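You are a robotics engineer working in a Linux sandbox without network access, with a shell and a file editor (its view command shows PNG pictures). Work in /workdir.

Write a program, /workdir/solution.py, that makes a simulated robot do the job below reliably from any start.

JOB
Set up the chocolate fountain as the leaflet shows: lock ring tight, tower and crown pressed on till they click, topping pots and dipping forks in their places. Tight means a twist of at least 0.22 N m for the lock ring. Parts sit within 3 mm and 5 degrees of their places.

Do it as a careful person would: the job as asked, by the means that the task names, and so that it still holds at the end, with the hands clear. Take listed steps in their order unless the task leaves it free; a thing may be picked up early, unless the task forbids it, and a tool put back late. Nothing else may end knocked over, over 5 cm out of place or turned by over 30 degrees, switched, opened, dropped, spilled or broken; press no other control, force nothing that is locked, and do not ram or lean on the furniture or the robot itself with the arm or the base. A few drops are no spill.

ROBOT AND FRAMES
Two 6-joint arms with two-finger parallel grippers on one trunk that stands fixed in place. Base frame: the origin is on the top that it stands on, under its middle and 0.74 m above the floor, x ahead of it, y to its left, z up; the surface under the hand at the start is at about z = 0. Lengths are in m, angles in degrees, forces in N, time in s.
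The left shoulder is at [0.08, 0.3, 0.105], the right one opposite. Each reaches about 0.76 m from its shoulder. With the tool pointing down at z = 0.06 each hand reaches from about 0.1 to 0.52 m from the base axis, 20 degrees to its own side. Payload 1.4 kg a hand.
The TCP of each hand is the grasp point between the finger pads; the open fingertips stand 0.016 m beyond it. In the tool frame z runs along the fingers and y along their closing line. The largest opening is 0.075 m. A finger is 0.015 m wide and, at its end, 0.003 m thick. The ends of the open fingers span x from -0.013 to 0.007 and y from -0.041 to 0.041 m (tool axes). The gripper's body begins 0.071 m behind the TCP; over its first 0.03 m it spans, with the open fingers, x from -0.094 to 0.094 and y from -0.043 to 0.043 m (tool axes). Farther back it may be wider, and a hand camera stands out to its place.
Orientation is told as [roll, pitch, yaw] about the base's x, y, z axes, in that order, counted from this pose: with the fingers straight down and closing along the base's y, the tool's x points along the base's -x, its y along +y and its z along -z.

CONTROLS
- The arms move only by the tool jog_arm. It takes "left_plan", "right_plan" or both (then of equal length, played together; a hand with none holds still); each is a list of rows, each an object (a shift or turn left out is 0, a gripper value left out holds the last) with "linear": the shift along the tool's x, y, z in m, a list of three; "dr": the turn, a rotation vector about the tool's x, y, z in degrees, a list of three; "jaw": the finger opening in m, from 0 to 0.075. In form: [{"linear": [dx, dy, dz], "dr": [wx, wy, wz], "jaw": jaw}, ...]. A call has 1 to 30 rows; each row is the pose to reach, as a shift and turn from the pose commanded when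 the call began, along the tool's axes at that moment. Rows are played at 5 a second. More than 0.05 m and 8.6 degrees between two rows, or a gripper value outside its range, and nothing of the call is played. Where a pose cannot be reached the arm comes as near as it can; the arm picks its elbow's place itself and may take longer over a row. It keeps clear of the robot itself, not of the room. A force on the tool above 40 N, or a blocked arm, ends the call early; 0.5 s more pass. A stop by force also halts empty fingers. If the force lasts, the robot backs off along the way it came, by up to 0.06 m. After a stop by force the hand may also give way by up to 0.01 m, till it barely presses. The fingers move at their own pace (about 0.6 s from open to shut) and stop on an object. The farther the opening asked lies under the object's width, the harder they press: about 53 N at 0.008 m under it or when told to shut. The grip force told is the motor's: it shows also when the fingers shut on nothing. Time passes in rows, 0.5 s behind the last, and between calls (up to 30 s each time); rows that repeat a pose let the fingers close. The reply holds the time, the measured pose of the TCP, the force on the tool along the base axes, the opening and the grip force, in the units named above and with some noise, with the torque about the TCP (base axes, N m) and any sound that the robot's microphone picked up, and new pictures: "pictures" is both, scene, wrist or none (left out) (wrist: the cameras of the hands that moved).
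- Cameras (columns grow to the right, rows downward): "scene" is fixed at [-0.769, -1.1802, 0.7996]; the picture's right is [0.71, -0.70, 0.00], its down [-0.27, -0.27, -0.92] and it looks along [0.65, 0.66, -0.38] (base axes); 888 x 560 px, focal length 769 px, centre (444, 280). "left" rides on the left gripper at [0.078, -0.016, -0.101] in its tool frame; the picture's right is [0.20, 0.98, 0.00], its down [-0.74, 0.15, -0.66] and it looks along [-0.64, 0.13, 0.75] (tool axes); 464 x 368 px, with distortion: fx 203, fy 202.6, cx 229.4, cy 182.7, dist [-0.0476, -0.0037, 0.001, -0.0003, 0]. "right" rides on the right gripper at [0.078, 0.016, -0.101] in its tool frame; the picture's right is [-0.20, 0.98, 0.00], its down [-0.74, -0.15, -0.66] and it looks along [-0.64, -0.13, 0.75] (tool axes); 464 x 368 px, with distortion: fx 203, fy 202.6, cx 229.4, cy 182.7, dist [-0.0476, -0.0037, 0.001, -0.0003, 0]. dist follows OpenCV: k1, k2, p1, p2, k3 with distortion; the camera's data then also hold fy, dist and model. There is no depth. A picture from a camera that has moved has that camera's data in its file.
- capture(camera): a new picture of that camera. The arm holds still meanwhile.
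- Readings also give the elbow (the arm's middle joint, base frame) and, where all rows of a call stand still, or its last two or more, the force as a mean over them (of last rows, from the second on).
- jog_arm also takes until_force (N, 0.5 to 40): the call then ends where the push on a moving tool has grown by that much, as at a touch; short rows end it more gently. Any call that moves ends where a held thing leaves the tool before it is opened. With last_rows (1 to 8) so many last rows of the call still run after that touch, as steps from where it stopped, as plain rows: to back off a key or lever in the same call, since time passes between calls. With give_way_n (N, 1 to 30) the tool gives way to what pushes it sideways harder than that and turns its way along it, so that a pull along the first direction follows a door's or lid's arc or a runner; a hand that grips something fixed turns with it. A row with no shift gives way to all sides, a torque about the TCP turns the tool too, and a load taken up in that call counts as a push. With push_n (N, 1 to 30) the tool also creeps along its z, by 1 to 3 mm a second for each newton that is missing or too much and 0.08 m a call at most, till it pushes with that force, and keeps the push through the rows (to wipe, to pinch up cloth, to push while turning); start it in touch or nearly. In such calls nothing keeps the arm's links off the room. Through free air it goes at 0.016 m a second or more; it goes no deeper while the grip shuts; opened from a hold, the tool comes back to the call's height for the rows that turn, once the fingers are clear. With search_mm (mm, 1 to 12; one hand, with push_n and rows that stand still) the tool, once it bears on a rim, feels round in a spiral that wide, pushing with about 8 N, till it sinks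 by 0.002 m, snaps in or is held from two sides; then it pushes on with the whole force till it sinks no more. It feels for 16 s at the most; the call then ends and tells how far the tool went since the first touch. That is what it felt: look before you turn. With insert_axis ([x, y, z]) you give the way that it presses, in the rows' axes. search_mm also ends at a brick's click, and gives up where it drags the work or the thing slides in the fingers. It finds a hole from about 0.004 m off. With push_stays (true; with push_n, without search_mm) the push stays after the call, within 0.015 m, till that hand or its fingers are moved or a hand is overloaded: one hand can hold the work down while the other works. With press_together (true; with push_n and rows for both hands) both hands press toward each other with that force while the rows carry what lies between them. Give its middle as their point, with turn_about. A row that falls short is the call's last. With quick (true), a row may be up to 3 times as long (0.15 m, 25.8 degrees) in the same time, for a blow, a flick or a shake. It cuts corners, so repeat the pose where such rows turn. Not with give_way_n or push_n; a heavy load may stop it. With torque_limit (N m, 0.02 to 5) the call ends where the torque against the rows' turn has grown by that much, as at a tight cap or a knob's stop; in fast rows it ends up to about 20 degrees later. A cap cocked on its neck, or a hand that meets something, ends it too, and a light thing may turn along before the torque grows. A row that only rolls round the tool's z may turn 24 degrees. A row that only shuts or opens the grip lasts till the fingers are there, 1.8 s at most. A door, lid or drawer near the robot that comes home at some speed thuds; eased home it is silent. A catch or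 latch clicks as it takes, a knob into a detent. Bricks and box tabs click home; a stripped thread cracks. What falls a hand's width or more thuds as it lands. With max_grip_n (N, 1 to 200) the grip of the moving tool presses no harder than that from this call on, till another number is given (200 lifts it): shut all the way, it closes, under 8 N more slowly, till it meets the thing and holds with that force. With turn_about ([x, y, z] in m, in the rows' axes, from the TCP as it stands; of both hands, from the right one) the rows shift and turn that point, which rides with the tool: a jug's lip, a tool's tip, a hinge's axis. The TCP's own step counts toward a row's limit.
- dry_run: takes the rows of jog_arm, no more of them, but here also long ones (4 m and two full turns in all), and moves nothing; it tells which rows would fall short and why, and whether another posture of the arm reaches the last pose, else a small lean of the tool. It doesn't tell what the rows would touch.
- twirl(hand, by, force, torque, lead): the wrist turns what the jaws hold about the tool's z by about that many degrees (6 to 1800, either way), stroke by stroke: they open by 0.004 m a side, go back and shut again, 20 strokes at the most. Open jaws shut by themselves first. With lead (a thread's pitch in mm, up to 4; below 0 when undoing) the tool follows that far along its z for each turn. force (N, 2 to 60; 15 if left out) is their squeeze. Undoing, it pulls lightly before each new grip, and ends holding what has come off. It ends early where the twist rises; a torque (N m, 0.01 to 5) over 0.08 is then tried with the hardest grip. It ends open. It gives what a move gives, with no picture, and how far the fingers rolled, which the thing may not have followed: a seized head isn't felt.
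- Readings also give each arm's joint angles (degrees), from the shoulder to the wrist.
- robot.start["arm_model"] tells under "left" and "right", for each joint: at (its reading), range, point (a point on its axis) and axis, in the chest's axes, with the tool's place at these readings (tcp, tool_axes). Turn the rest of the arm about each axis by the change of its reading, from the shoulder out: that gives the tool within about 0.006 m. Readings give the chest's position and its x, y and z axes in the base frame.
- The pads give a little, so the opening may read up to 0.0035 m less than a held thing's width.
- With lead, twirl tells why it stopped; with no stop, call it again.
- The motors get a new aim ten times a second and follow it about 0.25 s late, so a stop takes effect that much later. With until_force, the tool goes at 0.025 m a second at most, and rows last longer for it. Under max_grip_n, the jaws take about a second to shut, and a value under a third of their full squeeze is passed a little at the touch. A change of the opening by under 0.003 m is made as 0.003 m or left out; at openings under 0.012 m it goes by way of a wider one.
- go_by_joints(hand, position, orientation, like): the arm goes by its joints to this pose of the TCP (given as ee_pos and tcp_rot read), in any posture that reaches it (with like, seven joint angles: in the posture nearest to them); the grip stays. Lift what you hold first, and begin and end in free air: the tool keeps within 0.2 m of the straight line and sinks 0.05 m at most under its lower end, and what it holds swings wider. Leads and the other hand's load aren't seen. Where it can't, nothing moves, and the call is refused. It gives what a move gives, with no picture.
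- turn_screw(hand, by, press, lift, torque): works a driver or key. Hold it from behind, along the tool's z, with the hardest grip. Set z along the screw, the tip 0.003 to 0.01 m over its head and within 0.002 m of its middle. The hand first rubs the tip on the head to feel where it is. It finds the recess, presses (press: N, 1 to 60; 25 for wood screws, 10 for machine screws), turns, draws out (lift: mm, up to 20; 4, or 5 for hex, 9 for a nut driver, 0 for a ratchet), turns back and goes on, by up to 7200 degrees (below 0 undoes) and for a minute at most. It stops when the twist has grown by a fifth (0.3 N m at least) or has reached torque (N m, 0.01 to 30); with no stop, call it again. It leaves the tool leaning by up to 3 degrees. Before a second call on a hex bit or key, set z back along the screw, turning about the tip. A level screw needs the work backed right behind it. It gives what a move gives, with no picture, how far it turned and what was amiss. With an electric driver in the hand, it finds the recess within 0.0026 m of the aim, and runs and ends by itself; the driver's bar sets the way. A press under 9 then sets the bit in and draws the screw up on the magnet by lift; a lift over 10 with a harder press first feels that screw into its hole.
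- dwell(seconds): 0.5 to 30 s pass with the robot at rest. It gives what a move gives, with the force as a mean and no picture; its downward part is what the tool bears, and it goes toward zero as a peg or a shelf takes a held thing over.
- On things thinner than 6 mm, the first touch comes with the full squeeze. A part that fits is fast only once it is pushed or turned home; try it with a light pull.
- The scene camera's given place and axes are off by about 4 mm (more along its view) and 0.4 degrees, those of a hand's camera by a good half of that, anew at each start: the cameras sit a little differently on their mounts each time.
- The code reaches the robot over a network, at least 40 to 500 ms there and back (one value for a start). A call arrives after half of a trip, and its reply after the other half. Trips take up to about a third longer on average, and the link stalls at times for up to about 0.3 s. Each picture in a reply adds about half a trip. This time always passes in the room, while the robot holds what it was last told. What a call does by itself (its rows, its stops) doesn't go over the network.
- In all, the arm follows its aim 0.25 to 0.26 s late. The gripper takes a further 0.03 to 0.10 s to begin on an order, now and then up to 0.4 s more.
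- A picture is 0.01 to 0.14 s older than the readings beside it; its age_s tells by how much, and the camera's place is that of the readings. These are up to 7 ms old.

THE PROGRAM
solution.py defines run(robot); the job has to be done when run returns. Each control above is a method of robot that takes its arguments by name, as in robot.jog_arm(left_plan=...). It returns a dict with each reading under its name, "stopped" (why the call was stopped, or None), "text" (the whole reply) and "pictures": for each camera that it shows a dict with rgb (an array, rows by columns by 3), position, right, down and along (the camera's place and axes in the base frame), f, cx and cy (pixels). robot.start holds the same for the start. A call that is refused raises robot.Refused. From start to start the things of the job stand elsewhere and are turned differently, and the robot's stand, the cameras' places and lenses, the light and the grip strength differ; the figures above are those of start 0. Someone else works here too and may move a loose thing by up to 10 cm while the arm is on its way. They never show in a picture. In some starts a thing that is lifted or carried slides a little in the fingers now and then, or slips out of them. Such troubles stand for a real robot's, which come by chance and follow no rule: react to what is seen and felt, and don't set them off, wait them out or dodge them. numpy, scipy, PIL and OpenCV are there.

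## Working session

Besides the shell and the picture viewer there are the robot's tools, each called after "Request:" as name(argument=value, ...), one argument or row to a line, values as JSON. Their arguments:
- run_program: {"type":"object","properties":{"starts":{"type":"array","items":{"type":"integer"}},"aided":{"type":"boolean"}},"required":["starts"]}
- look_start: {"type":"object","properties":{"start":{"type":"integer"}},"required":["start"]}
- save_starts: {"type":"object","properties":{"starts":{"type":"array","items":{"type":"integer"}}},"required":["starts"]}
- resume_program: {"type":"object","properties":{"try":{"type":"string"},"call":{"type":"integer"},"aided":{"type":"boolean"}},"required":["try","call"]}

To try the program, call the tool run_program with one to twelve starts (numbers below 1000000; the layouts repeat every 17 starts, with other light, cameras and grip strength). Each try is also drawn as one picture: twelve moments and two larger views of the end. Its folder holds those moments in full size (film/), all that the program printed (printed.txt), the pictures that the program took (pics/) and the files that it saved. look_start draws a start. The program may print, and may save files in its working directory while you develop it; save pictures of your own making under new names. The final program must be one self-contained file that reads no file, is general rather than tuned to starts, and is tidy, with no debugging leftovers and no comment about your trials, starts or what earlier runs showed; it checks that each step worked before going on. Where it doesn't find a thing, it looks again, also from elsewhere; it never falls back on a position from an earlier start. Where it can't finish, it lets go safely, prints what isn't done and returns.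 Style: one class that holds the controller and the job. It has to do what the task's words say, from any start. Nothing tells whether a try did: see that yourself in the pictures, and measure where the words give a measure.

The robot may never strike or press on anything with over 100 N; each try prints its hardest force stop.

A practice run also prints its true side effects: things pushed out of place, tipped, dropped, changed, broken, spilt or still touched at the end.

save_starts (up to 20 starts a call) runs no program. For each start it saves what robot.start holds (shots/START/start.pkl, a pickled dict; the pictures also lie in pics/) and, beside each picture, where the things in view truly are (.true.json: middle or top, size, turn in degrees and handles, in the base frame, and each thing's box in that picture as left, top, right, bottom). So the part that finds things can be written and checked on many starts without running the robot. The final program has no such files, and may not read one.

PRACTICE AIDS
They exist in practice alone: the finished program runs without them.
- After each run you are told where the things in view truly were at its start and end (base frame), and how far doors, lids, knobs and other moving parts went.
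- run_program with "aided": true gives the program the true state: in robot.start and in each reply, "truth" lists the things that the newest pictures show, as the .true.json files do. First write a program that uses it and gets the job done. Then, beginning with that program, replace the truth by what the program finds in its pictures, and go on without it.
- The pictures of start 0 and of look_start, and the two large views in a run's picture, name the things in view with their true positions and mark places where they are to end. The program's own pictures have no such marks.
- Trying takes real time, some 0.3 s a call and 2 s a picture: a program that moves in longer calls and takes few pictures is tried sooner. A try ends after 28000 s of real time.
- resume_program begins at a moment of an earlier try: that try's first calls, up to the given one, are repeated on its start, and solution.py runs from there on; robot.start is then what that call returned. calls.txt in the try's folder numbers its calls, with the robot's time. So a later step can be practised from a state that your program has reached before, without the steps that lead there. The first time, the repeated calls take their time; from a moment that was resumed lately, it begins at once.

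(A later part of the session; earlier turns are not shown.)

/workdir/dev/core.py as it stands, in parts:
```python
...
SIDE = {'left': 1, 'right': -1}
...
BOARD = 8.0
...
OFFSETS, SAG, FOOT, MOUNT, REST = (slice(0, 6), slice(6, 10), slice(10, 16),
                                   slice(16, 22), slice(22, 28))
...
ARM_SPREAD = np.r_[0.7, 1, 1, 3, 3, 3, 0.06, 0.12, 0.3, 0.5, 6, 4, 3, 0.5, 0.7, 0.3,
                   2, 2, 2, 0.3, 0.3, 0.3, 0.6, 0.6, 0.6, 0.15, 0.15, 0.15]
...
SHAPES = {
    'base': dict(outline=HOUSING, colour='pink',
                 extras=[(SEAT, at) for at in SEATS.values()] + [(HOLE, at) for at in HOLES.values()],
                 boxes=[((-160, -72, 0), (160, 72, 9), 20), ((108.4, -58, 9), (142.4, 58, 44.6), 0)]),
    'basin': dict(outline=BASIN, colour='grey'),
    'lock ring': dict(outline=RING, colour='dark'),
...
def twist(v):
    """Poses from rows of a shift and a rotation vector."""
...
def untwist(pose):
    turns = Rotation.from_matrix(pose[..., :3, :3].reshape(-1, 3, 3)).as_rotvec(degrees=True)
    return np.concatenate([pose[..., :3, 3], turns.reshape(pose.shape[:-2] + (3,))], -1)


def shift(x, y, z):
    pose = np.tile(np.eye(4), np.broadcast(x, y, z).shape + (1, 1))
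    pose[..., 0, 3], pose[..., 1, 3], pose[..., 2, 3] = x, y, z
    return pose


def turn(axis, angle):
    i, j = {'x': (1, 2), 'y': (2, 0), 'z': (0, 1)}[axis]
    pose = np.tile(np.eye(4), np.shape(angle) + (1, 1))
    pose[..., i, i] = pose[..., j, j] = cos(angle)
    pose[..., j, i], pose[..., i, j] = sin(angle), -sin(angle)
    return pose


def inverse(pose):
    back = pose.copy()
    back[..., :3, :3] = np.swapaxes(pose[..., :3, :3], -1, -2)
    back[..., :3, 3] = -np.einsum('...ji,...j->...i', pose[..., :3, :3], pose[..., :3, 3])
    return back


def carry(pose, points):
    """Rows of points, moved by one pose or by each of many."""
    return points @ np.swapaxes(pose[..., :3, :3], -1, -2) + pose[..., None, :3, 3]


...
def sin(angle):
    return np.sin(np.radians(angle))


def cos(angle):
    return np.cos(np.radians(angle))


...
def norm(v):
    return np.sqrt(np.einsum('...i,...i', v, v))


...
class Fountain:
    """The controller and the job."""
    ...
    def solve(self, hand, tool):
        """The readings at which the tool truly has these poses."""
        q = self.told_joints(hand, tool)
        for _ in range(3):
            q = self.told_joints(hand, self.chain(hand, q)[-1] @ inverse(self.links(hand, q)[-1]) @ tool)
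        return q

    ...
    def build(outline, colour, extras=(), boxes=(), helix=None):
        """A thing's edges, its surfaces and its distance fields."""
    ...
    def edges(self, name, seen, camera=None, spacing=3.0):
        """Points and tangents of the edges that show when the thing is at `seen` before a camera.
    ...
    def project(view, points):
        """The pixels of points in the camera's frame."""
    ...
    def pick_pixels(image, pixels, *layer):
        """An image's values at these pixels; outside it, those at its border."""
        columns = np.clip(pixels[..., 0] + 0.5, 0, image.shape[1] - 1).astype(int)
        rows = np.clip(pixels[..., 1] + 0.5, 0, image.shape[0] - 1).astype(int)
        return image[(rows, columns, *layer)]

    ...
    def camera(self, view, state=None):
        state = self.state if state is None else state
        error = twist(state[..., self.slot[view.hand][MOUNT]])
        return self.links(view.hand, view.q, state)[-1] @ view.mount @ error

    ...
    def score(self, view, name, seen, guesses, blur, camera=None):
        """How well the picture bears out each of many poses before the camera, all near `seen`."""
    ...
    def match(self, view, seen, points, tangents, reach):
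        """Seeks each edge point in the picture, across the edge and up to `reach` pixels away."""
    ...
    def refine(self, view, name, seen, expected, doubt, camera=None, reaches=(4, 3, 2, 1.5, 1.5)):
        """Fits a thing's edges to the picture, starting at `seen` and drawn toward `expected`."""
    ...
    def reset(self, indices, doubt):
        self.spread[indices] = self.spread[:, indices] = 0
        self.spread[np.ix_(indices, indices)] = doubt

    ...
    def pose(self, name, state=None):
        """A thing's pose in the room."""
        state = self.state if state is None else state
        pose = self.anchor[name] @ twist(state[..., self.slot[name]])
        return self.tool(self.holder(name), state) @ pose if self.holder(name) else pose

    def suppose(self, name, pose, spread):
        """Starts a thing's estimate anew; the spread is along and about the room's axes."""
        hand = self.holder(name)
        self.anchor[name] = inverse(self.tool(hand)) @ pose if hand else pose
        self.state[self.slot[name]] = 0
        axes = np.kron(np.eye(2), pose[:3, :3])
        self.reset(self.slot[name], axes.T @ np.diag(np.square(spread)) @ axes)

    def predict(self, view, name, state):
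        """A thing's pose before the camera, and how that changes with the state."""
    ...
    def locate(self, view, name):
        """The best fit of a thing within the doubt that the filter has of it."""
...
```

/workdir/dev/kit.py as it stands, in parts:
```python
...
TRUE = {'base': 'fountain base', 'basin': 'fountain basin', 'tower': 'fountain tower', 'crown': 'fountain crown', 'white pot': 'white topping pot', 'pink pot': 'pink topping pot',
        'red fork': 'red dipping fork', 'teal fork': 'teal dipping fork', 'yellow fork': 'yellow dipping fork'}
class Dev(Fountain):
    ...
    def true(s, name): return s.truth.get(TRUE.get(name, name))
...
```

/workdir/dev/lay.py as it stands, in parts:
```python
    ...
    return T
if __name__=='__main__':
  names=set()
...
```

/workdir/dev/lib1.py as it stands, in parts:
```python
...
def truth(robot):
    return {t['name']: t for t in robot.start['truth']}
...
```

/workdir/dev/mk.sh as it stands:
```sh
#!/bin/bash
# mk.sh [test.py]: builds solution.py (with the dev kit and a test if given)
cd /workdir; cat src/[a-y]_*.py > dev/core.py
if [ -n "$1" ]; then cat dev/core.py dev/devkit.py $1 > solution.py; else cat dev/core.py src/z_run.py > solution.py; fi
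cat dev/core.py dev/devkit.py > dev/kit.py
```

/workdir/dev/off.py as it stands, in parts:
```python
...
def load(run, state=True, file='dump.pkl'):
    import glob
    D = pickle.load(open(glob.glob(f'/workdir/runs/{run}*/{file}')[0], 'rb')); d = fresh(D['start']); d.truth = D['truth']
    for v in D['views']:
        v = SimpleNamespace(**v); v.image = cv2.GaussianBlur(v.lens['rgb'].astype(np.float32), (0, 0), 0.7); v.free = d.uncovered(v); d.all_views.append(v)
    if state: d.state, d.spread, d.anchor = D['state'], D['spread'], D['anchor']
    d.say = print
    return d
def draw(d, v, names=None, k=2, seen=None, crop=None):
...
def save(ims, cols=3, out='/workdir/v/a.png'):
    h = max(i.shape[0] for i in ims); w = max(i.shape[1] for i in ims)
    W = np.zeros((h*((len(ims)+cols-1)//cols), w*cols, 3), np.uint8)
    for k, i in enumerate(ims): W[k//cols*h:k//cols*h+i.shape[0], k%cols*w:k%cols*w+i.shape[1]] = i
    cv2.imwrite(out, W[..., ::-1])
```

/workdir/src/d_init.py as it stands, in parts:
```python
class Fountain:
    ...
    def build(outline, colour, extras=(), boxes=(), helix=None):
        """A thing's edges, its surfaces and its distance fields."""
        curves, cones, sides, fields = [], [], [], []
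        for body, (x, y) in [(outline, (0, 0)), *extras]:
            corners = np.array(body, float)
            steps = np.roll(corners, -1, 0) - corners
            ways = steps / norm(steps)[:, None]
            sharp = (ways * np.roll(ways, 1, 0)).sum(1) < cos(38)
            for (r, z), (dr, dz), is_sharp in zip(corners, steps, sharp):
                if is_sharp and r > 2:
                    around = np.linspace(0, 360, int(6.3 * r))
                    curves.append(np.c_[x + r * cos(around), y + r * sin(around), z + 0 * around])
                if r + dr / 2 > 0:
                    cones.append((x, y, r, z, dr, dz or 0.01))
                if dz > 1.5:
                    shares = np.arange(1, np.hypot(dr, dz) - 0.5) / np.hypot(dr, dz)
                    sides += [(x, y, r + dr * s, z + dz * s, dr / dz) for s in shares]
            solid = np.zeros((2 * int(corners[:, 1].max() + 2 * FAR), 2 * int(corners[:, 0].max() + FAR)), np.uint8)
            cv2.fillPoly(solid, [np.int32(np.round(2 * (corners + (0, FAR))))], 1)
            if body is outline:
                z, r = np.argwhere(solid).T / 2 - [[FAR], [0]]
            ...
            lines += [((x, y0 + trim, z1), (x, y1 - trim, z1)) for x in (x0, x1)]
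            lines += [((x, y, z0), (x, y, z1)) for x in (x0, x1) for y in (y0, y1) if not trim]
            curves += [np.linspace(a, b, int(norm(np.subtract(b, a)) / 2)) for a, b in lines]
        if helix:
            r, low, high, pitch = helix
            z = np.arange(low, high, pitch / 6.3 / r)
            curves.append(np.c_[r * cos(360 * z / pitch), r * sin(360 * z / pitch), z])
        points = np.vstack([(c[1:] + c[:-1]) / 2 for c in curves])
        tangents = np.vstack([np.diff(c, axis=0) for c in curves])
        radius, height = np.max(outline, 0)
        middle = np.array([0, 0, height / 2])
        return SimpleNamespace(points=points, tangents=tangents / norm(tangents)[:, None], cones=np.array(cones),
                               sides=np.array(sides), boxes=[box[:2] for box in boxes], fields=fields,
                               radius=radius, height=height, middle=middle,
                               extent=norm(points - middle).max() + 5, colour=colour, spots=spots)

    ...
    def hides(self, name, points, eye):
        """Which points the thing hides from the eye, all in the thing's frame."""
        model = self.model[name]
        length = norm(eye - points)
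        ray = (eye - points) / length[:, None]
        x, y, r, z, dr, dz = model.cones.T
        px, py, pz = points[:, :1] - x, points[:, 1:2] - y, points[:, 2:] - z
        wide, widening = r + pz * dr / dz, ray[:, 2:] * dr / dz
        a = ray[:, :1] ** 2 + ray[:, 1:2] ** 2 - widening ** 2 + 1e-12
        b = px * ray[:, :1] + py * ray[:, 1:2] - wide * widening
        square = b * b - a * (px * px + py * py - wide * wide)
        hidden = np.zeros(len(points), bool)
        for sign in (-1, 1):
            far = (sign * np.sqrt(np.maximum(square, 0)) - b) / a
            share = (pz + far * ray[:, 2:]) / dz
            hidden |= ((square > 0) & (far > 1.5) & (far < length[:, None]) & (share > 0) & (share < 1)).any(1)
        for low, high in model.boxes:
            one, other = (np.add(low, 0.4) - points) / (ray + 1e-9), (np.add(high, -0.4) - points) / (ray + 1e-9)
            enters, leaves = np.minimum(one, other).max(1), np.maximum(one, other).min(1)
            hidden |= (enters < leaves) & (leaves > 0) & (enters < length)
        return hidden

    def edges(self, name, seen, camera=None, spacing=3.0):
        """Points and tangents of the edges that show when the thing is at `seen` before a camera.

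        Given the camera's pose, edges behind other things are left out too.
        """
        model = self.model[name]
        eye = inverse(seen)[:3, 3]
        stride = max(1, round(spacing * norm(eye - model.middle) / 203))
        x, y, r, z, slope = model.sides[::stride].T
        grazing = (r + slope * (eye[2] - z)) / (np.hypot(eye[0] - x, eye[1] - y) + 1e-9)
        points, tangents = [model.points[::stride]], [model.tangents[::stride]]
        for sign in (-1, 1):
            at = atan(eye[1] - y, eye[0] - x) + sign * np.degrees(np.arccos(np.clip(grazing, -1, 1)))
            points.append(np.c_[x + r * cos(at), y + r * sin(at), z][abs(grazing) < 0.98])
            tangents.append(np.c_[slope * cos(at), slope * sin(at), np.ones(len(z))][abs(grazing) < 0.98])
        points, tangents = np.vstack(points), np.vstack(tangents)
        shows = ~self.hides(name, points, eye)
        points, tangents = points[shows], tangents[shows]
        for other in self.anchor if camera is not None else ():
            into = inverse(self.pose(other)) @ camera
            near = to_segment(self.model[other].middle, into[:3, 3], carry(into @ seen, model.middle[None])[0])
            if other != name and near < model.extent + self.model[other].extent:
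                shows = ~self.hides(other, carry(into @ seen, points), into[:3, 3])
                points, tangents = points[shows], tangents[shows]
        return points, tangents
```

```bash
cd /workdir/dev; cat > fitshape.py <<'EOF'
from off import *
import sys, kit
RUNS = ['012_start3', '012_start8', '012_start10']
def gauge(d): return (d.pose('base')[:3, 3] - 1000*np.array(d.true('base')['centre']))*[1, 1, 0]
def collect(name, runs=RUNS, far=270):
    out = []
    for r in runs:
        d = load(r); off = gauge(d); d.absorb = lambda *a: None
        for h in SIDE:
            i = d.slot[h][REST]; d.state[i] = 0; d.reset(i, np.diag(ARM_SPREAD[REST]**2*2))
        if 'tower' in d.anchor and d.true('tower')['tilt'] > 45: del d.anchor['tower']
        for v in d.all_views:
            t = v.truth.get(TRUE.get(name, name))
            if not t: continue
            c = 1000*np.array(t['centre'])+off; cam = d.camera(v); m = d.model[name].middle
            if norm(c-cam[:3, 3]) > far or not d.pick_pixels(v.free, d.project(v, carry(inverse(cam), c[None])))[0]: continue
            if t['tilt'] > 5 or name == 'auger':
                A = np.arange(0, 360, 5.); P = shift(*c) @ turn('z', A) @ turn('y', t['tilt']) @ shift(*-m); g = np.mgrid[-6:7:2, -6:7:2].reshape(2, -1)
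                G = inverse(cam) @ shift(g[0], g[1], 0)[None] @ P[:, None]; sc = np.array([d.score(v, name, x[24], x, 2).max() for x in G]); P = P[sc.argmax()]
                d.suppose(name, P, (3, 3, 1, 2 if t['tilt'] > 5 else .5, 2 if t['tilt'] > 5 else .5, 15 if name == 'auger' else 4))
            elif name != 'base': d.suppose(name, shift(*c[:2], BOARD+5*('fork' in name)), (3, 3, .5, .2, .2, .1))
            f = d.locate(v, name)
            if f is None or f.count < 40: continue
            E, H = d.predict(v, name, d.state); out.append(SimpleNamespace(d=d, v=v, seen=f.seen, E=E, S=H @ d.spread @ H.T, share=f.share, cam=cam))
    return out
def fit(name, O, prof, fixed=(), least=.3, reaches=(3, 3, 2, 2, 1.5, 1.5), sig=1.5):
    prof = np.array(prof, float); keys = [(k, x) for k in (0, 1) for x in np.unique(prof[:, k]) if (k, x) not in fixed and x != 0]
    M = np.array([[(prof[:, c] == x)*(c == k) for c in (0, 1)] for k, x in keys], float); par = np.zeros(len(keys))
    for reach in reaches:
        cur = prof+np.einsum('p,pcv->vc', par, M); model = Fountain.build(**{**SHAPES[name], 'outline': [tuple(p) for p in cur]})
        A = np.eye(len(keys))/sig**2; b = -par/sig**2; sh = []
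        for o in O:
            d, v = o.d, o.v; d.model[name] = model
            f = d.refine(v, name, o.seen, o.E, o.S, o.cam, (reach, reach)); o.seen = f.seen; o.share = f.share; sh.append(f.share)
            if f.share < least: continue
            X, n, off, ok = d.match(v, o.seen, *d.edges(name, o.seen, o.cam), reach); u0 = d.project(v, carry(o.seen, X))
            J = (((d.project(v, carry(o.seen @ twist(.01*np.eye(6)), X))-u0)*n).sum(-1)/.01).T
            r = np.hypot(X[:, 0], X[:, 1]); Dr = ((d.project(v, carry(o.seen, X+.01*X*[1, 1, 0]/r[:, None]))-u0)*n).sum(-1)/.01; Dz = ((d.project(v, carry(o.seen, X+[0, 0, .01]))-u0)*n).sum(-1)/.01
            rz = np.c_[r, X[:, 2]]; st = np.roll(cur, -1, 0)-cur; s = np.clip(((rz[:, None]-cur)*st).sum(-1)/(st*st).sum(-1), 0, 1); dist = norm(rz[:, None]-cur-s[..., None]*st); i = dist.argmin(1); k = np.arange(len(i))
            Wv = np.zeros((len(i), len(cur))); Wv[k, i] = 1-s[k, i]; Wv[k, (i+1) % len(cur)] += s[k, i]; Wv[dist[k, i] > .15] = 0
            K = (Wv @ M[:, 0].T)*Dr[:, None]+(Wv @ M[:, 1].T)*Dz[:, None]; w = ok/(1+(off/(.3*reach))**2)/.7**2
            pull = np.linalg.inv(o.S+1e-6*np.eye(6)); Hh = np.linalg.inv(J.T @ (J*w[:, None])+pull); C = K.T @ (J*w[:, None]); g = J.T @ (w*off)-pull @ untwist(inverse(o.E) @ o.seen)
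            A += K.T @ (K*w[:, None])-C @ Hh @ C.T; b += K.T @ (w*off)-C @ Hh @ g
        par += np.linalg.solve(A, b)
    cur = prof+np.einsum('p,pcv->vc', par, M); sd = np.einsum('p,pcv->vc', np.sqrt(np.diag(np.linalg.inv(A))), M)
    print(name, len(O), 'shares', np.round(sorted(sh), 2)[[0, len(sh)//4, len(sh)//2, -1]], [(float(round(r, 1)), float(round(z, 1))) for r, z in cur]); print('    sd', ' '.join(f'{a:.1f}/{b:.1f}' for a, b in sd))
    return cur
def show(name, O, n=4, crop=340):
    O = sorted(O, key=lambda o: norm(o.seen[:3, 3]))[:2*n:2]
    out = []
    for o in O:
        k = int(np.clip(crop/(2.3*o.d.model[name].extent*203/o.seen[2, 3]), 2, 5)); out.append(draw(o.d, o.v, [name], k, o.seen, crop))
    return out+[out[0]*0]*(n-len(out))
if __name__ == '__main__':
    ims = []
    for name in sys.argv[1:]:
        O = collect(name); P = np.array(SHAPES[name]['outline'], float); fit(name, O, P, [(1, P[:, 1].max())]); ims += show(name, O)
    save(ims, 4)
EOF
time python3 fitshape.py basin 'lock ring' tower 'large tier'
```

```text
basin 14 shares [0.46 0.48 0.63 0.75] [(8.7, 0.0), (58.0, 0.0), (65.9, 3.1), (72.6, 9.2), (76.3, 30.0), (81.6, 30.0), (81.6, 30.0), (76.2, 30.0), (69.5, 9.5), (65.4, 3.9), (58.0, 3.2), (8.7, 3.2)]
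    sd 0.1/0.0 1.5/0.0 1.1/1.1 0.6/0.7 0.2/0.0 0.2/0.0 0.2/0.0 0.2/0.0 1.5/1.5 0.2/0.1 1.5/0.1 0.1/0.1
lock ring 16 shares [0.52 0.6  0.7  0.78] [(8.4, 0.0), (23.4, 0.0), (23.4, 12.8), (12.4, 12.8), (13.1, 16.7), (11.5, 22.0), (8.4, 22.0)]
    sd 0.0/0.0 0.1/0.0 0.1/0.1 0.1/0.1 0.3/0.9 0.1/0.0 0.0/0.0
tower 28 shares [0.42 0.56 0.63 0.83] [(14.3, 0.0), (23.0, 0.0), (23.0, 35.1), (20.4, 35.1), (20.4, 65.1), (17.9, 65.1), (17.9, 95.2), (15.4, 95.2), (15.4, 120.0), (13.2, 120.0)]
    sd 0.2/0.0 0.0/0.0 0.0/0.1 0.0/0.1 0.0/0.1 0.0/0.1 0.0/0.1 0.0/0.1 0.0/0.0 0.1/0.0
large tier 22 shares [0.34 0.7  0.75 0.92] [(57.8, 0.0), (56.8, 5.7), (50.7, 12.6), (40.0, 17.0), (23.6, 18.5), (23.6, 29.0), (20.8, 29.0), (20.8, 17.0)]
    sd 0.1/0.0 0.2/0.5 1.0/1.1 1.5/1.5 0.0/0.1 0.0/0.0 0.0/0.0 0.0/0.1
real	0m30.198s
user	0m28.168s
sys	0m2.178s
```

View /workdir/v/a.png

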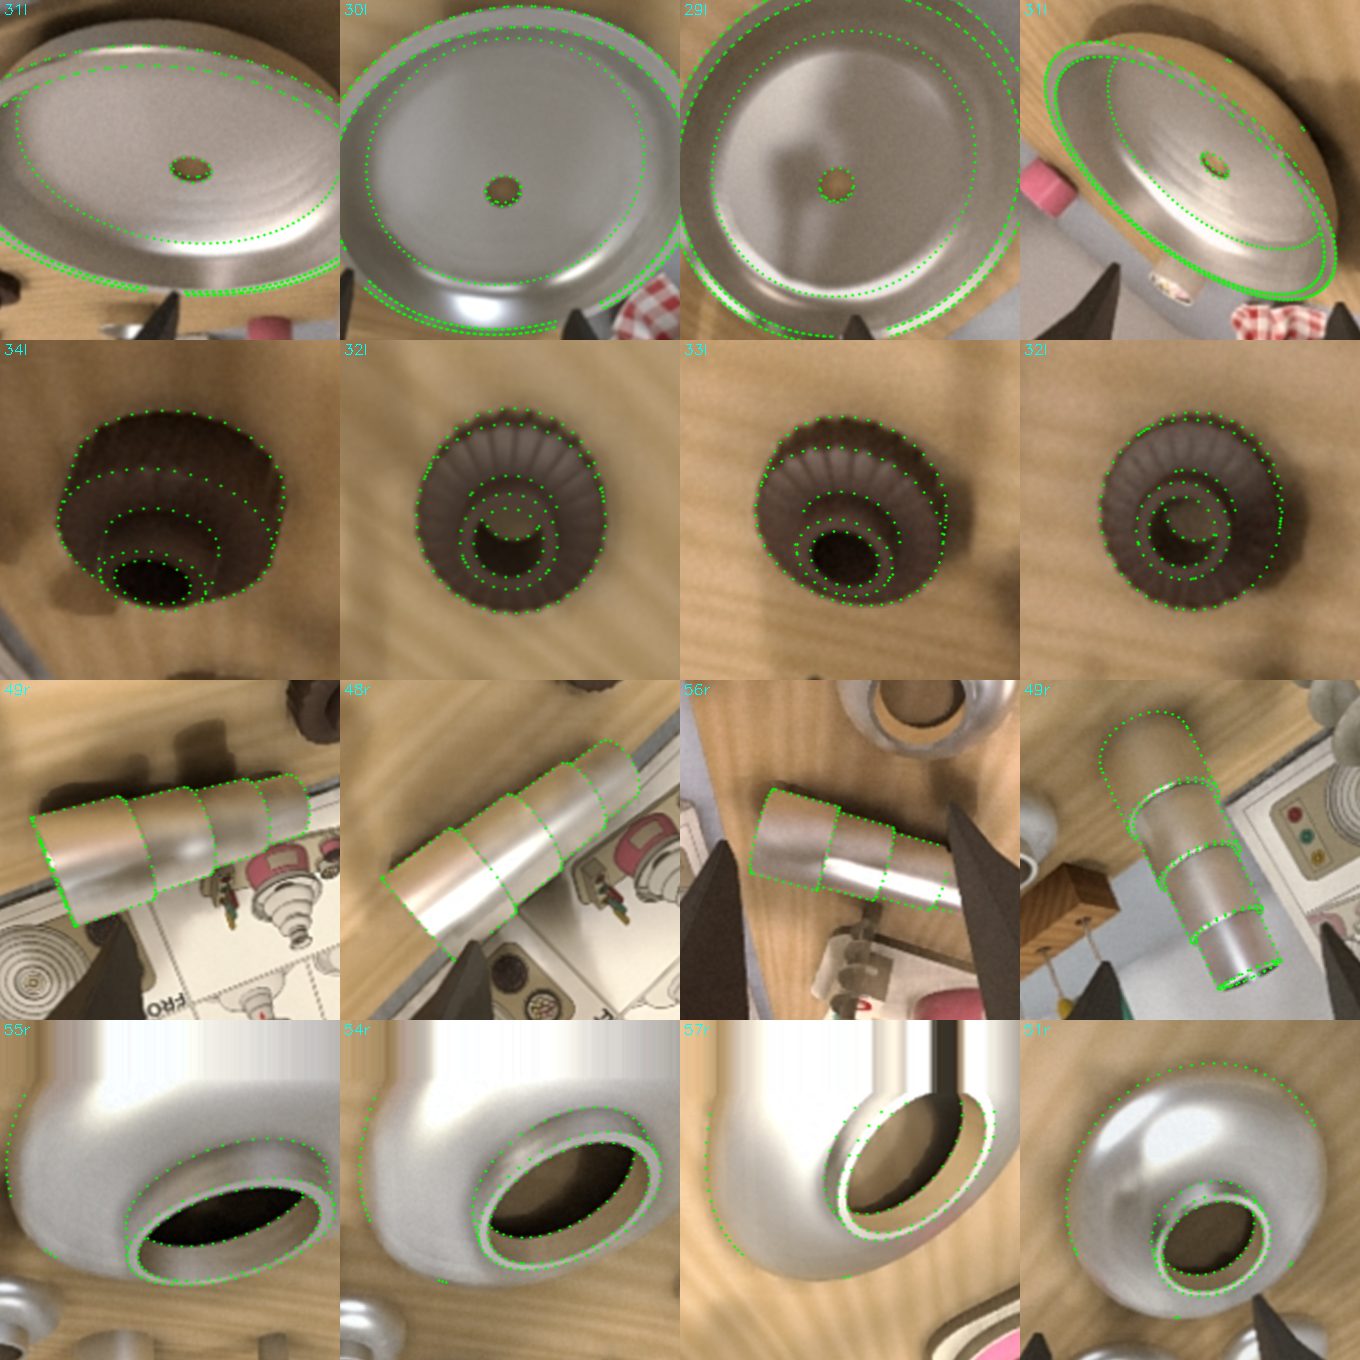

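```bash
cd /workdir/src; python3 - <<'EOF'
s=open('d_init.py').read()
s=s.replace("curves, cones, sides, fields = [], [], [], []","curves, normals, cones, sides, fields = [], [], [], [], []")
s=s.replace("""            sharp = (ways * np.roll(ways, 1, 0)).sum(1) < cos(38)
            for (r, z), (dr, dz), is_sharp in zip(corners, steps, sharp):
                if is_sharp and r > 2:
                    around = np.linspace(0, 360, int(6.3 * r))
                    curves.append(np.c_[x + r * cos(around), y + r * sin(around), z + 0 * around])
""","""            for (r, z), (dr, dz), way, before in zip(corners, steps, ways, np.roll(ways, 1, 0)):
                if r > 2:
                    around = np.linspace(0, 360, int(6.3 * r))
                    curves.append(np.c_[x + r * cos(around), y + r * sin(around), z + 0 * around])
                    faces = np.array([way, before if way @ before > cos(38) else -way])
                    normals.append(carry(turn('z', around[1:]), np.c_[faces[:, 1], (0, 0), -faces[:, 0]]))
""")
s=s.replace("""        tangents = np.vstack([np.diff(c, axis=0) for c in curves])
""","""        tangents = np.vstack([np.diff(c, axis=0) for c in curves])
        normals = np.vstack(normals)
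        normals = np.vstack([normals, np.zeros((len(points) - len(normals), 2, 3))])
""")
s=s.replace("cones=np.array(cones),","normals=normals,\n                               cones=np.array(cones),")
s=s.replace("""        points, tangents = [model.points[::stride]], [model.tangents[::stride]]
""","""        facing = (model.normals[::stride] * (eye - model.points[::stride])[:, None]).sum(-1)
        rim = facing.prod(1) <= 0
        points, tangents = [model.points[::stride][rim]], [model.tangents[::stride][rim]]
""")
open('d_init.py','w').write(s)
import re
s=open('b_shapes.py').read()
def rep(n,t):
    global s
    s=re.sub(n+r' = \[.*?\]\n',n+' = '+t+'\n',s,1,flags=re.S)
rep('BASIN','[(8.7, 0), (60, 0), (67, 2.5), (72, 8), (78, 28), (81.5, 28.5), (81.5, 30), (76.2, 30),\n         (70.5, 10), (68, 6.2), (64.5, 4), (59, 3), (8.7, 3)]')
rep('RING','[(8.4, 0), (23.4, 0), (23.4, 12.8), (12.5, 12.8), (13.1, 17), (11.6, 22), (8.4, 22)]')
rep('TOWER','[(14.2, 0), (23, 0), (23, 35), (20.5, 35), (20.5, 65), (18, 65), (18, 95), (15.5, 95),\n         (15.5, 120), (13.2, 120)]')
rep('LARGE','[(57.8, 0), (56.8, 5), (53.5, 9.5), (48, 13.3), (39, 16.5), (23.6, 18.5), (23.6, 29), (20.8, 29), (20.8, 17)]')
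rep('MEDIUM','[(46.8, 0), (46, 4.5), (43.4, 8.5), (39, 12), (32.5, 14.7), (21.1, 16.5), (21.1, 27), (18.3, 27), (18.3, 15)]')
rep('SMALL','[(35.8, 0), (35.2, 4), (33.5, 7.5), (30.5, 10.5), (26, 13), (18.6, 14.5), (18.6, 25), (15.8, 25), (15.8, 13)]')
open('b_shapes.py','w').write(s)
EOF
../dev/mk.sh dev/x2.py; cd ../dev; python3 fitshape.py basin 'large tier' 'medium tier' 'small tier' crown 'white pot' 'pink pot' auger 'yellow fork'; python3 - <<'EOF'
import cv2; im=cv2.imread('/workdir/v/a.png'); H=340; r=[0,4,5,7,8]
import numpy as np; cv2.imwrite('/workdir/v/a.png',cv2.resize(np.vstack([im[H*k:H*k+H] for k in r]),None,fx=.85,fy=.85,interpolation=cv2.INTER_AREA))
EOF
```

```text
basin 14 shares [0.59 0.63 0.77 0.88] [(8.7, 0.0), (60.0, 0.0), (65.6, 2.0), (73.3, 11.3), (77.5, 27.9), (81.7, 30.2), (81.7, 30.0), (76.4, 30.0), (70.5, 10.0), (68.0, 6.2), (64.5, 4.0), (59.0, 3.4), (8.7, 3.4)]
    sd 0.1/0.0 1.5/0.0 0.4/0.4 0.2/0.3 0.5/0.3 0.2/0.0 0.2/0.0 0.2/0.0 1.5/1.5 1.5/1.5 1.5/1.5 1.5/0.1 0.1/0.1
large tier 22 shares [0.57 0.71 0.77 0.9 ] [(57.7, 0.0), (56.8, 5.4), (53.0, 10.5), (48.6, 13.6), (39.0, 16.5), (23.6, 18.5), (23.6, 29.0), (20.8, 29.0), (20.8, 17.0)]
    sd 0.1/0.0 0.1/0.2 0.3/0.3 1.0/0.6 1.5/1.5 0.0/0.1 0.0/0.0 0.0/0.0 0.0/0.1
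medium tier 22 shares [0.68 0.76 0.8  0.93] [(46.7, 0.0), (45.8, 5.7), (43.4, 9.4), (39.3, 12.8), (32.5, 14.7), (21.1, 16.6), (21.1, 27.0), (18.3, 27.0), (18.3, 15.0)]
    sd 0.1/0.0 0.1/0.3 0.4/0.4 0.9/0.6 1.5/1.5 0.0/0.1 0.0/0.0 0.0/0.0 0.0/0.1
small tier 34 shares [0.53 0.68 0.77 0.89] [(35.9, 0.0), (35.0, 5.7), (33.8, 8.0), (30.1, 11.7), (26.0, 12.9), (18.7, 14.5), (18.7, 25.0), (15.8, 25.0), (15.8, 12.9)]
    sd 0.1/0.0 0.1/0.4 0.3/0.4 0.6/0.5 1.5/0.1 0.0/0.1 0.0/0.0 0.0/0.0 0.0/0.1
crown 19 shares [0.5  0.55 0.72 0.9 ] [(16.3, 0.0), (18.5, 0.0), (19.3, 11.3), (24.3, 21.0), (24.4, 21.0), (16.2, 11.1), (11.8, 11.1), (11.8, 11.0), (16.3, 11.0)]
    sd 0.1/0.0 0.1/0.0 0.3/0.6 0.1/0.0 0.1/0.0 0.1/0.1 0.0/0.1 0.0/0.1 0.1/0.1
white pot 12 shares [0.4  0.53 0.64 0.88] [(0.0, 0.0), (23.0, 0.0), (23.6, 32.0), (21.2, 32.0), (21.2, 24.4), (0.0, 24.4)]
    sd 0.0/0.0 0.1/0.0 0.1/0.0 0.1/0.0 0.1/0.1 0.0/0.1
pink pot 17 shares [0.45 0.5  0.56 0.78] [(0.0, 0.0), (22.8, 0.0), (23.5, 32.0), (21.4, 32.0), (21.4, 24.6), (0.0, 24.6)]
    sd 0.0/0.0 0.1/0.0 0.1/0.0 0.1/0.0 0.1/0.1 0.0/0.1
auger 25 shares [0.29 0.42 0.45 0.63] [(0.0, 0.0), (6.4, 0.0), (6.4, 13.5), (4.6, 13.5), (4.6, 106.0), (6.4, 106.0), (6.4, 120.2), (4.0, 124.0), (0.0, 124.0)]
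    sd 0.0/0.0 0.0/0.0 0.0/0.2 0.0/0.2 0.0/0.1 0.0/0.1 0.0/0.2 0.1/0.0 0.0/0.0
yellow fork 20 shares [0.3  0.58 0.61 0.71] [(0.0, 0.0), (1.6, 0.0), (1.6, 64.0), (3.8, 64.0), (5.9, 69.7), (6.0, 101.7), (3.9, 105.0), (0.0, 105.0)]
    sd 0.0/0.0 0.0/0.0 0.0/0.3 0.1/0.3 0.1/0.4 0.1/0.2 0.1/0.0 0.0/0.0<stdin>:31: DeprecationWarning: 'count' is passed as positional argument
```

View /workdir/v/a.png

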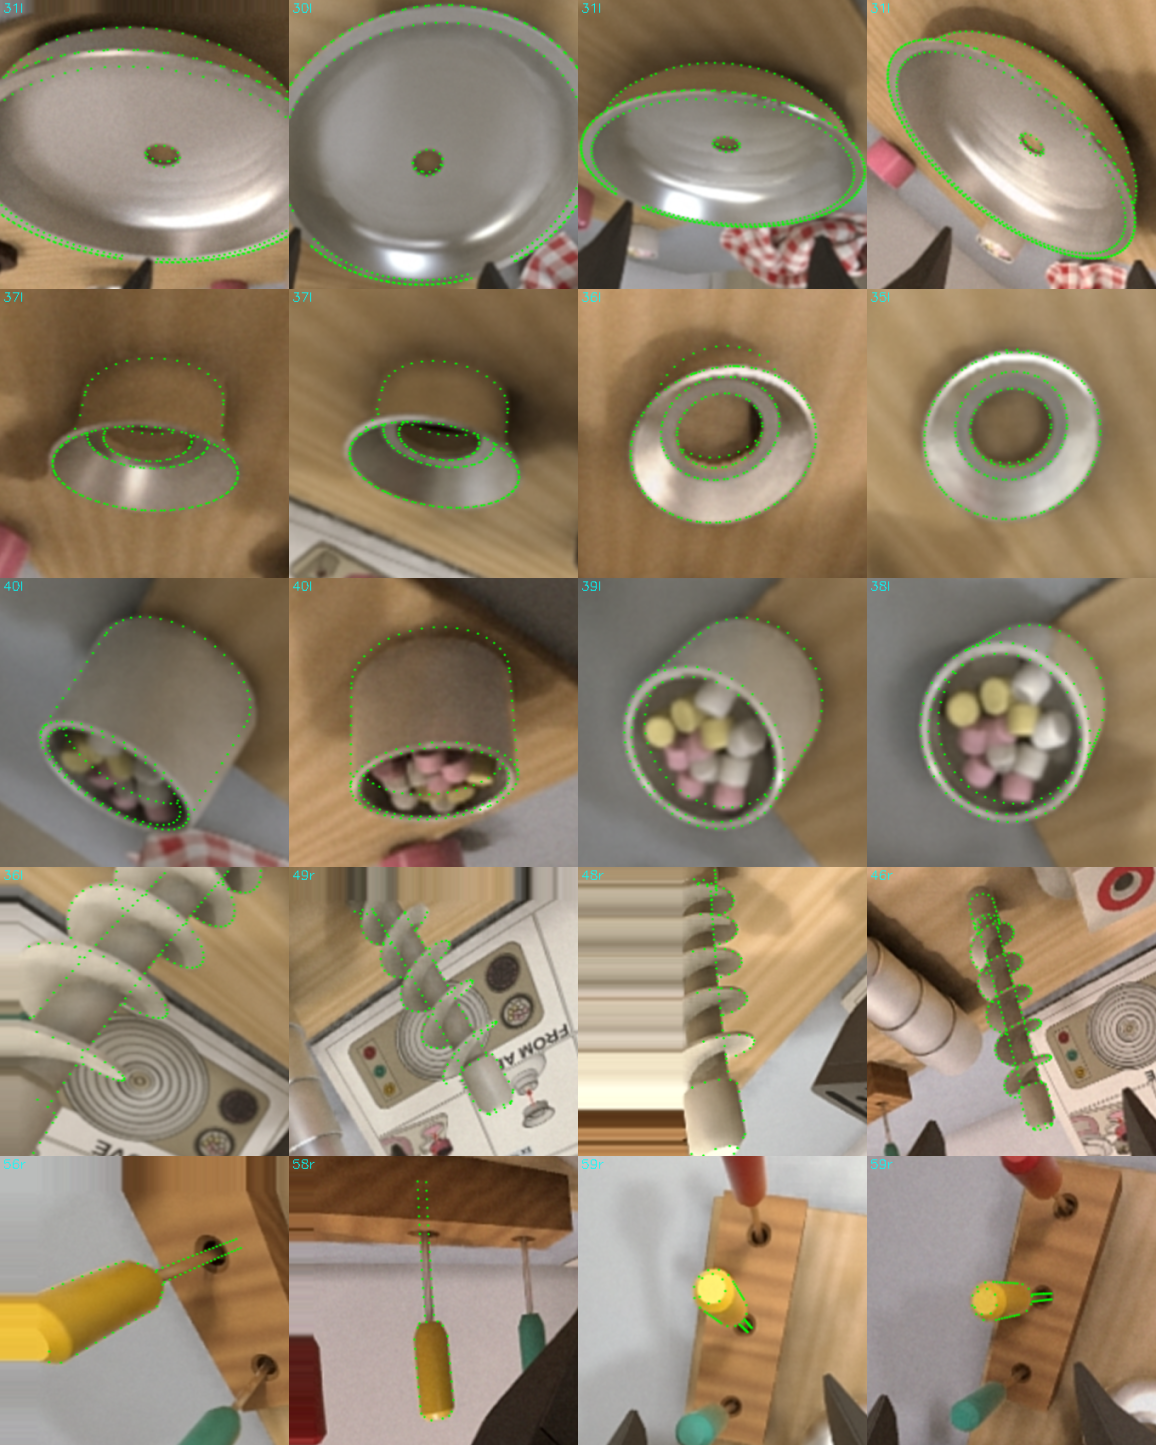

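```bash
cd /workdir/src; python3 - <<'EOF'
import re
s=open('b_shapes.py').read()
def rep(n,t):
    global s
    s=re.sub(r'\n'+n+r' = \[.*?\]\n','\n'+n+' = '+t+'\n',s,count=1,flags=re.S)
rep('BASIN','[(8.7, 0), (59, 0), (65.6, 2), (70.3, 5.8), (73.3, 11.3), (77.8, 28.8), (81.6, 29.6), (81.6, 30),\n         (76.3, 30), (71, 11.5), (68.5, 7), (64.5, 4.2), (59, 3.2), (8.7, 3.2)]')
rep('LARGE','[(57.7, 0), (56.8, 5.4), (53.2, 10.3), (48.3, 13.7), (39, 16.8), (23.6, 18.5), (23.6, 29),\n         (20.8, 29), (20.8, 17)]')
rep('MEDIUM','[(46.7, 0), (45.8, 5.7), (43.4, 9.4), (39.3, 12.6), (32.5, 15.1), (21.1, 16.6), (21.1, 27),\n          (18.3, 27), (18.3, 15)]')
rep('SMALL','[(35.9, 0), (35.1, 5.3), (33.5, 8.4), (30.1, 11.6), (26, 13.2), (18.7, 14.5), (18.7, 25),\n         (15.8, 25), (15.8, 13)]')
rep('CROWN','[(16.3, 0), (18.6, 0), (18.8, 10.5), (24.7, 20.6), (24.3, 21), (16.2, 11.1), (11.8, 11.1),\n         (11.8, 10), (16.3, 10)]')
rep('POT','[(0, 0), (22.9, 0), (23.5, 32), (21.3, 32), (21.3, 24.5), (0, 24.5)]')
rep('AUGER','[(0, 0), (6.4, 0), (6.4, 13.5), (4.6, 13.5), (4.6, 106), (6.4, 106), (6.4, 121), (4, 124), (0, 124)]')
rep('FORK','[(0, 0), (1.6, 0), (1.6, 64), (3.8, 64), (5.9, 69.7), (6, 101.7), (3.9, 105), (0, 105)]')
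open('b_shapes.py','w').write(s)
s=open('d_init.py').read()
s=s.replace("colour=colour, spots=spots)","colour=colour, spots=spots,\n                               helix=helix)")
s=s.replace("""        return hidden
""","""        if model.helix:
            r, low, high, pitch = model.helix
            path = points[:, None] + np.linspace(1.5, 45, 30)[:, None] * ray[:, None]
            phase = np.floor(path[..., 2] / pitch - np.unwrap(np.arctan2(path[..., 1], path[..., 0])) / (2 * np.pi))
            within = (norm(path[..., :2]) < r) & (path[..., 2] > low) & (path[..., 2] < high)
            hidden |= (within[:, 1:] & (np.diff(phase) != 0)).any(1)
        return hidden
""")
s=s.replace("        radius, height = np.max(outline, 0)","        radius, height = np.max(outline, 0)")
open('d_init.py','w').write(s)
EOF
../dev/mk.sh dev/x2.py; cd ../dev; cat > t9.py <<'EOF'
from fitshape import *
O=collect('auger')
print(np.mean([o.share for o in O]))
def ev(h):
    m=Fountain.build(**{**SHAPES['auger'],'helix':h}); H=[]
    for o in O:
        o.d.model['auger']=m
        f=max((o.d.refine(o.v,'auger',o.seen@turn('z',a),o.E@turn('z',a),o.S,o.cam,(3,2,1.5,1.5)) for a in (0,360*60*(1/18-1/h[3]))),key=lambda f:f.share); H.append(f.share)
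    return np.mean(H).round(3)
for h in [(12,16,106,18),(11,16,106,18),(11.5,16,106,18),(12.5,16,106,18),(12,16,106,17.5),(12,16,106,17),(12,16,106,18.5),(12,16,106,19),(12,12,106,18),(12,20,106,18),(12,16,102,18)]: print(h,ev(h))
ev((12,16,106,18)); save(show('auger',sorted(O,key=lambda o:-o.seen[2,3])[:16],4,420),4)
EOF
python3 t9.py
```

```text
0.5557898671866027
(12, 16, 106, 18) 0.544
(11, 16, 106, 18) 0.413Traceback (most recent call last):
  File "/workdir/dev/t9.py", line 10, in <module>
    for h in [(12,16,106,18),(11,16,106,18),(11.5,16,106,18),(12.5,16,106,18),(12,16,106,17.5),(12,16,106,17),(12,16,106,18.5),(12,16,106,19),(12,12,106,18),(12,20,106,18),(12,16,102,18)]: print(h,ev(h))
                                                                                                                                                                                                     ~~^^^
  File "/workdir/dev/t9.py", line 5, in ev
    m=Fountain.build(**{**SHAPES['auger'],'helix':h}); H=[]
  File "/workdir/dev/kit.py", line 273, in build
    solid[2 * (FAR + helix[1]):2 * (FAR + helix[2]), :2 * helix[0]] = 1
    ~~~~~^^^^^^^^^^^^^^^^^^^^^^^^^^^^^^^^^^^^^^^^^^^^^^^^^^^^^^^^^^
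TypeError: slice indices must be integers or None or have an __index__ method
```

View /workdir/v/a.png

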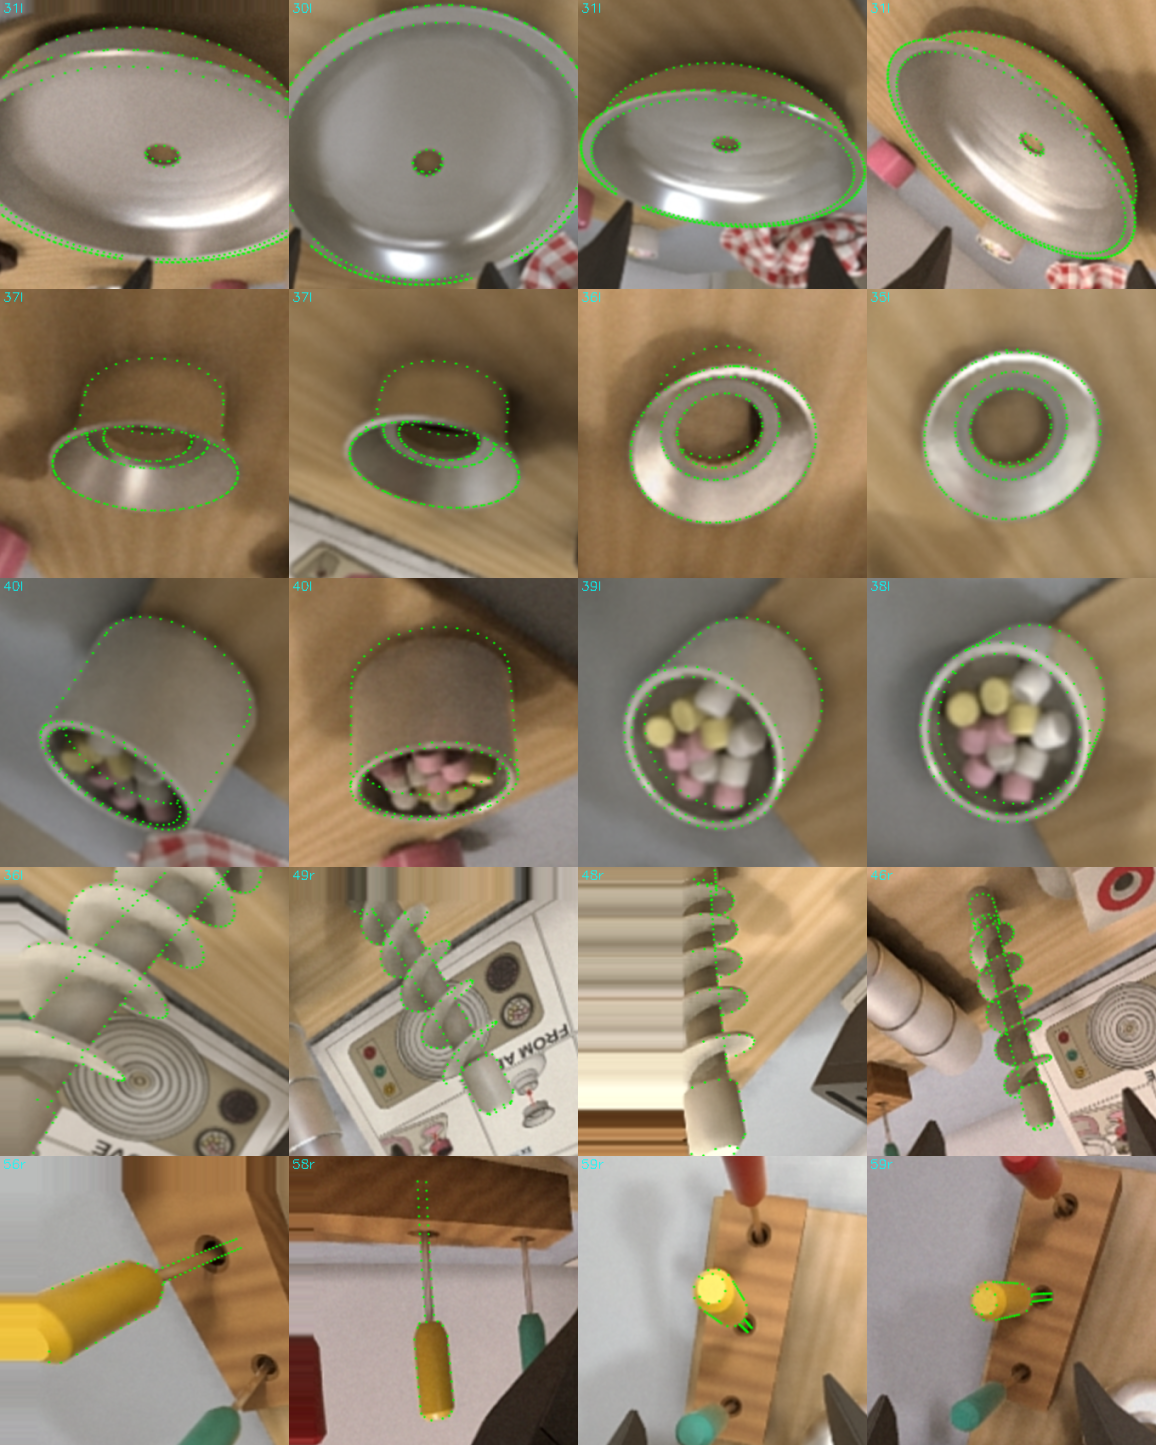

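```bash
cd /workdir/dev; sed -i 's/:2 \* helix\[0\]\] = 1/:int(2 * helix[0])] = 1/' ../src/d_init.py; ./mk.sh dev/x2.py; python3 t9.py | tr '\n' ';'
```

```text
0.5557898671866027;(12, 16, 106, 18) 0.544;(11, 16, 106, 18) 0.413;(11.5, 16, 106, 18) 0.483;(12.5, 16, 106, 18) 0.537;(12, 16, 106, 17.5) 0.555;(12, 16, 106, 17) 0.537;(12, 16, 106, 18.5) 0.515;(12, 16, 106, 19) 0.466;(12, 12, 106, 18) 0.542;(12, 20, 106, 18) 0.534;(12, 16, 102, 18) 0.537;
```

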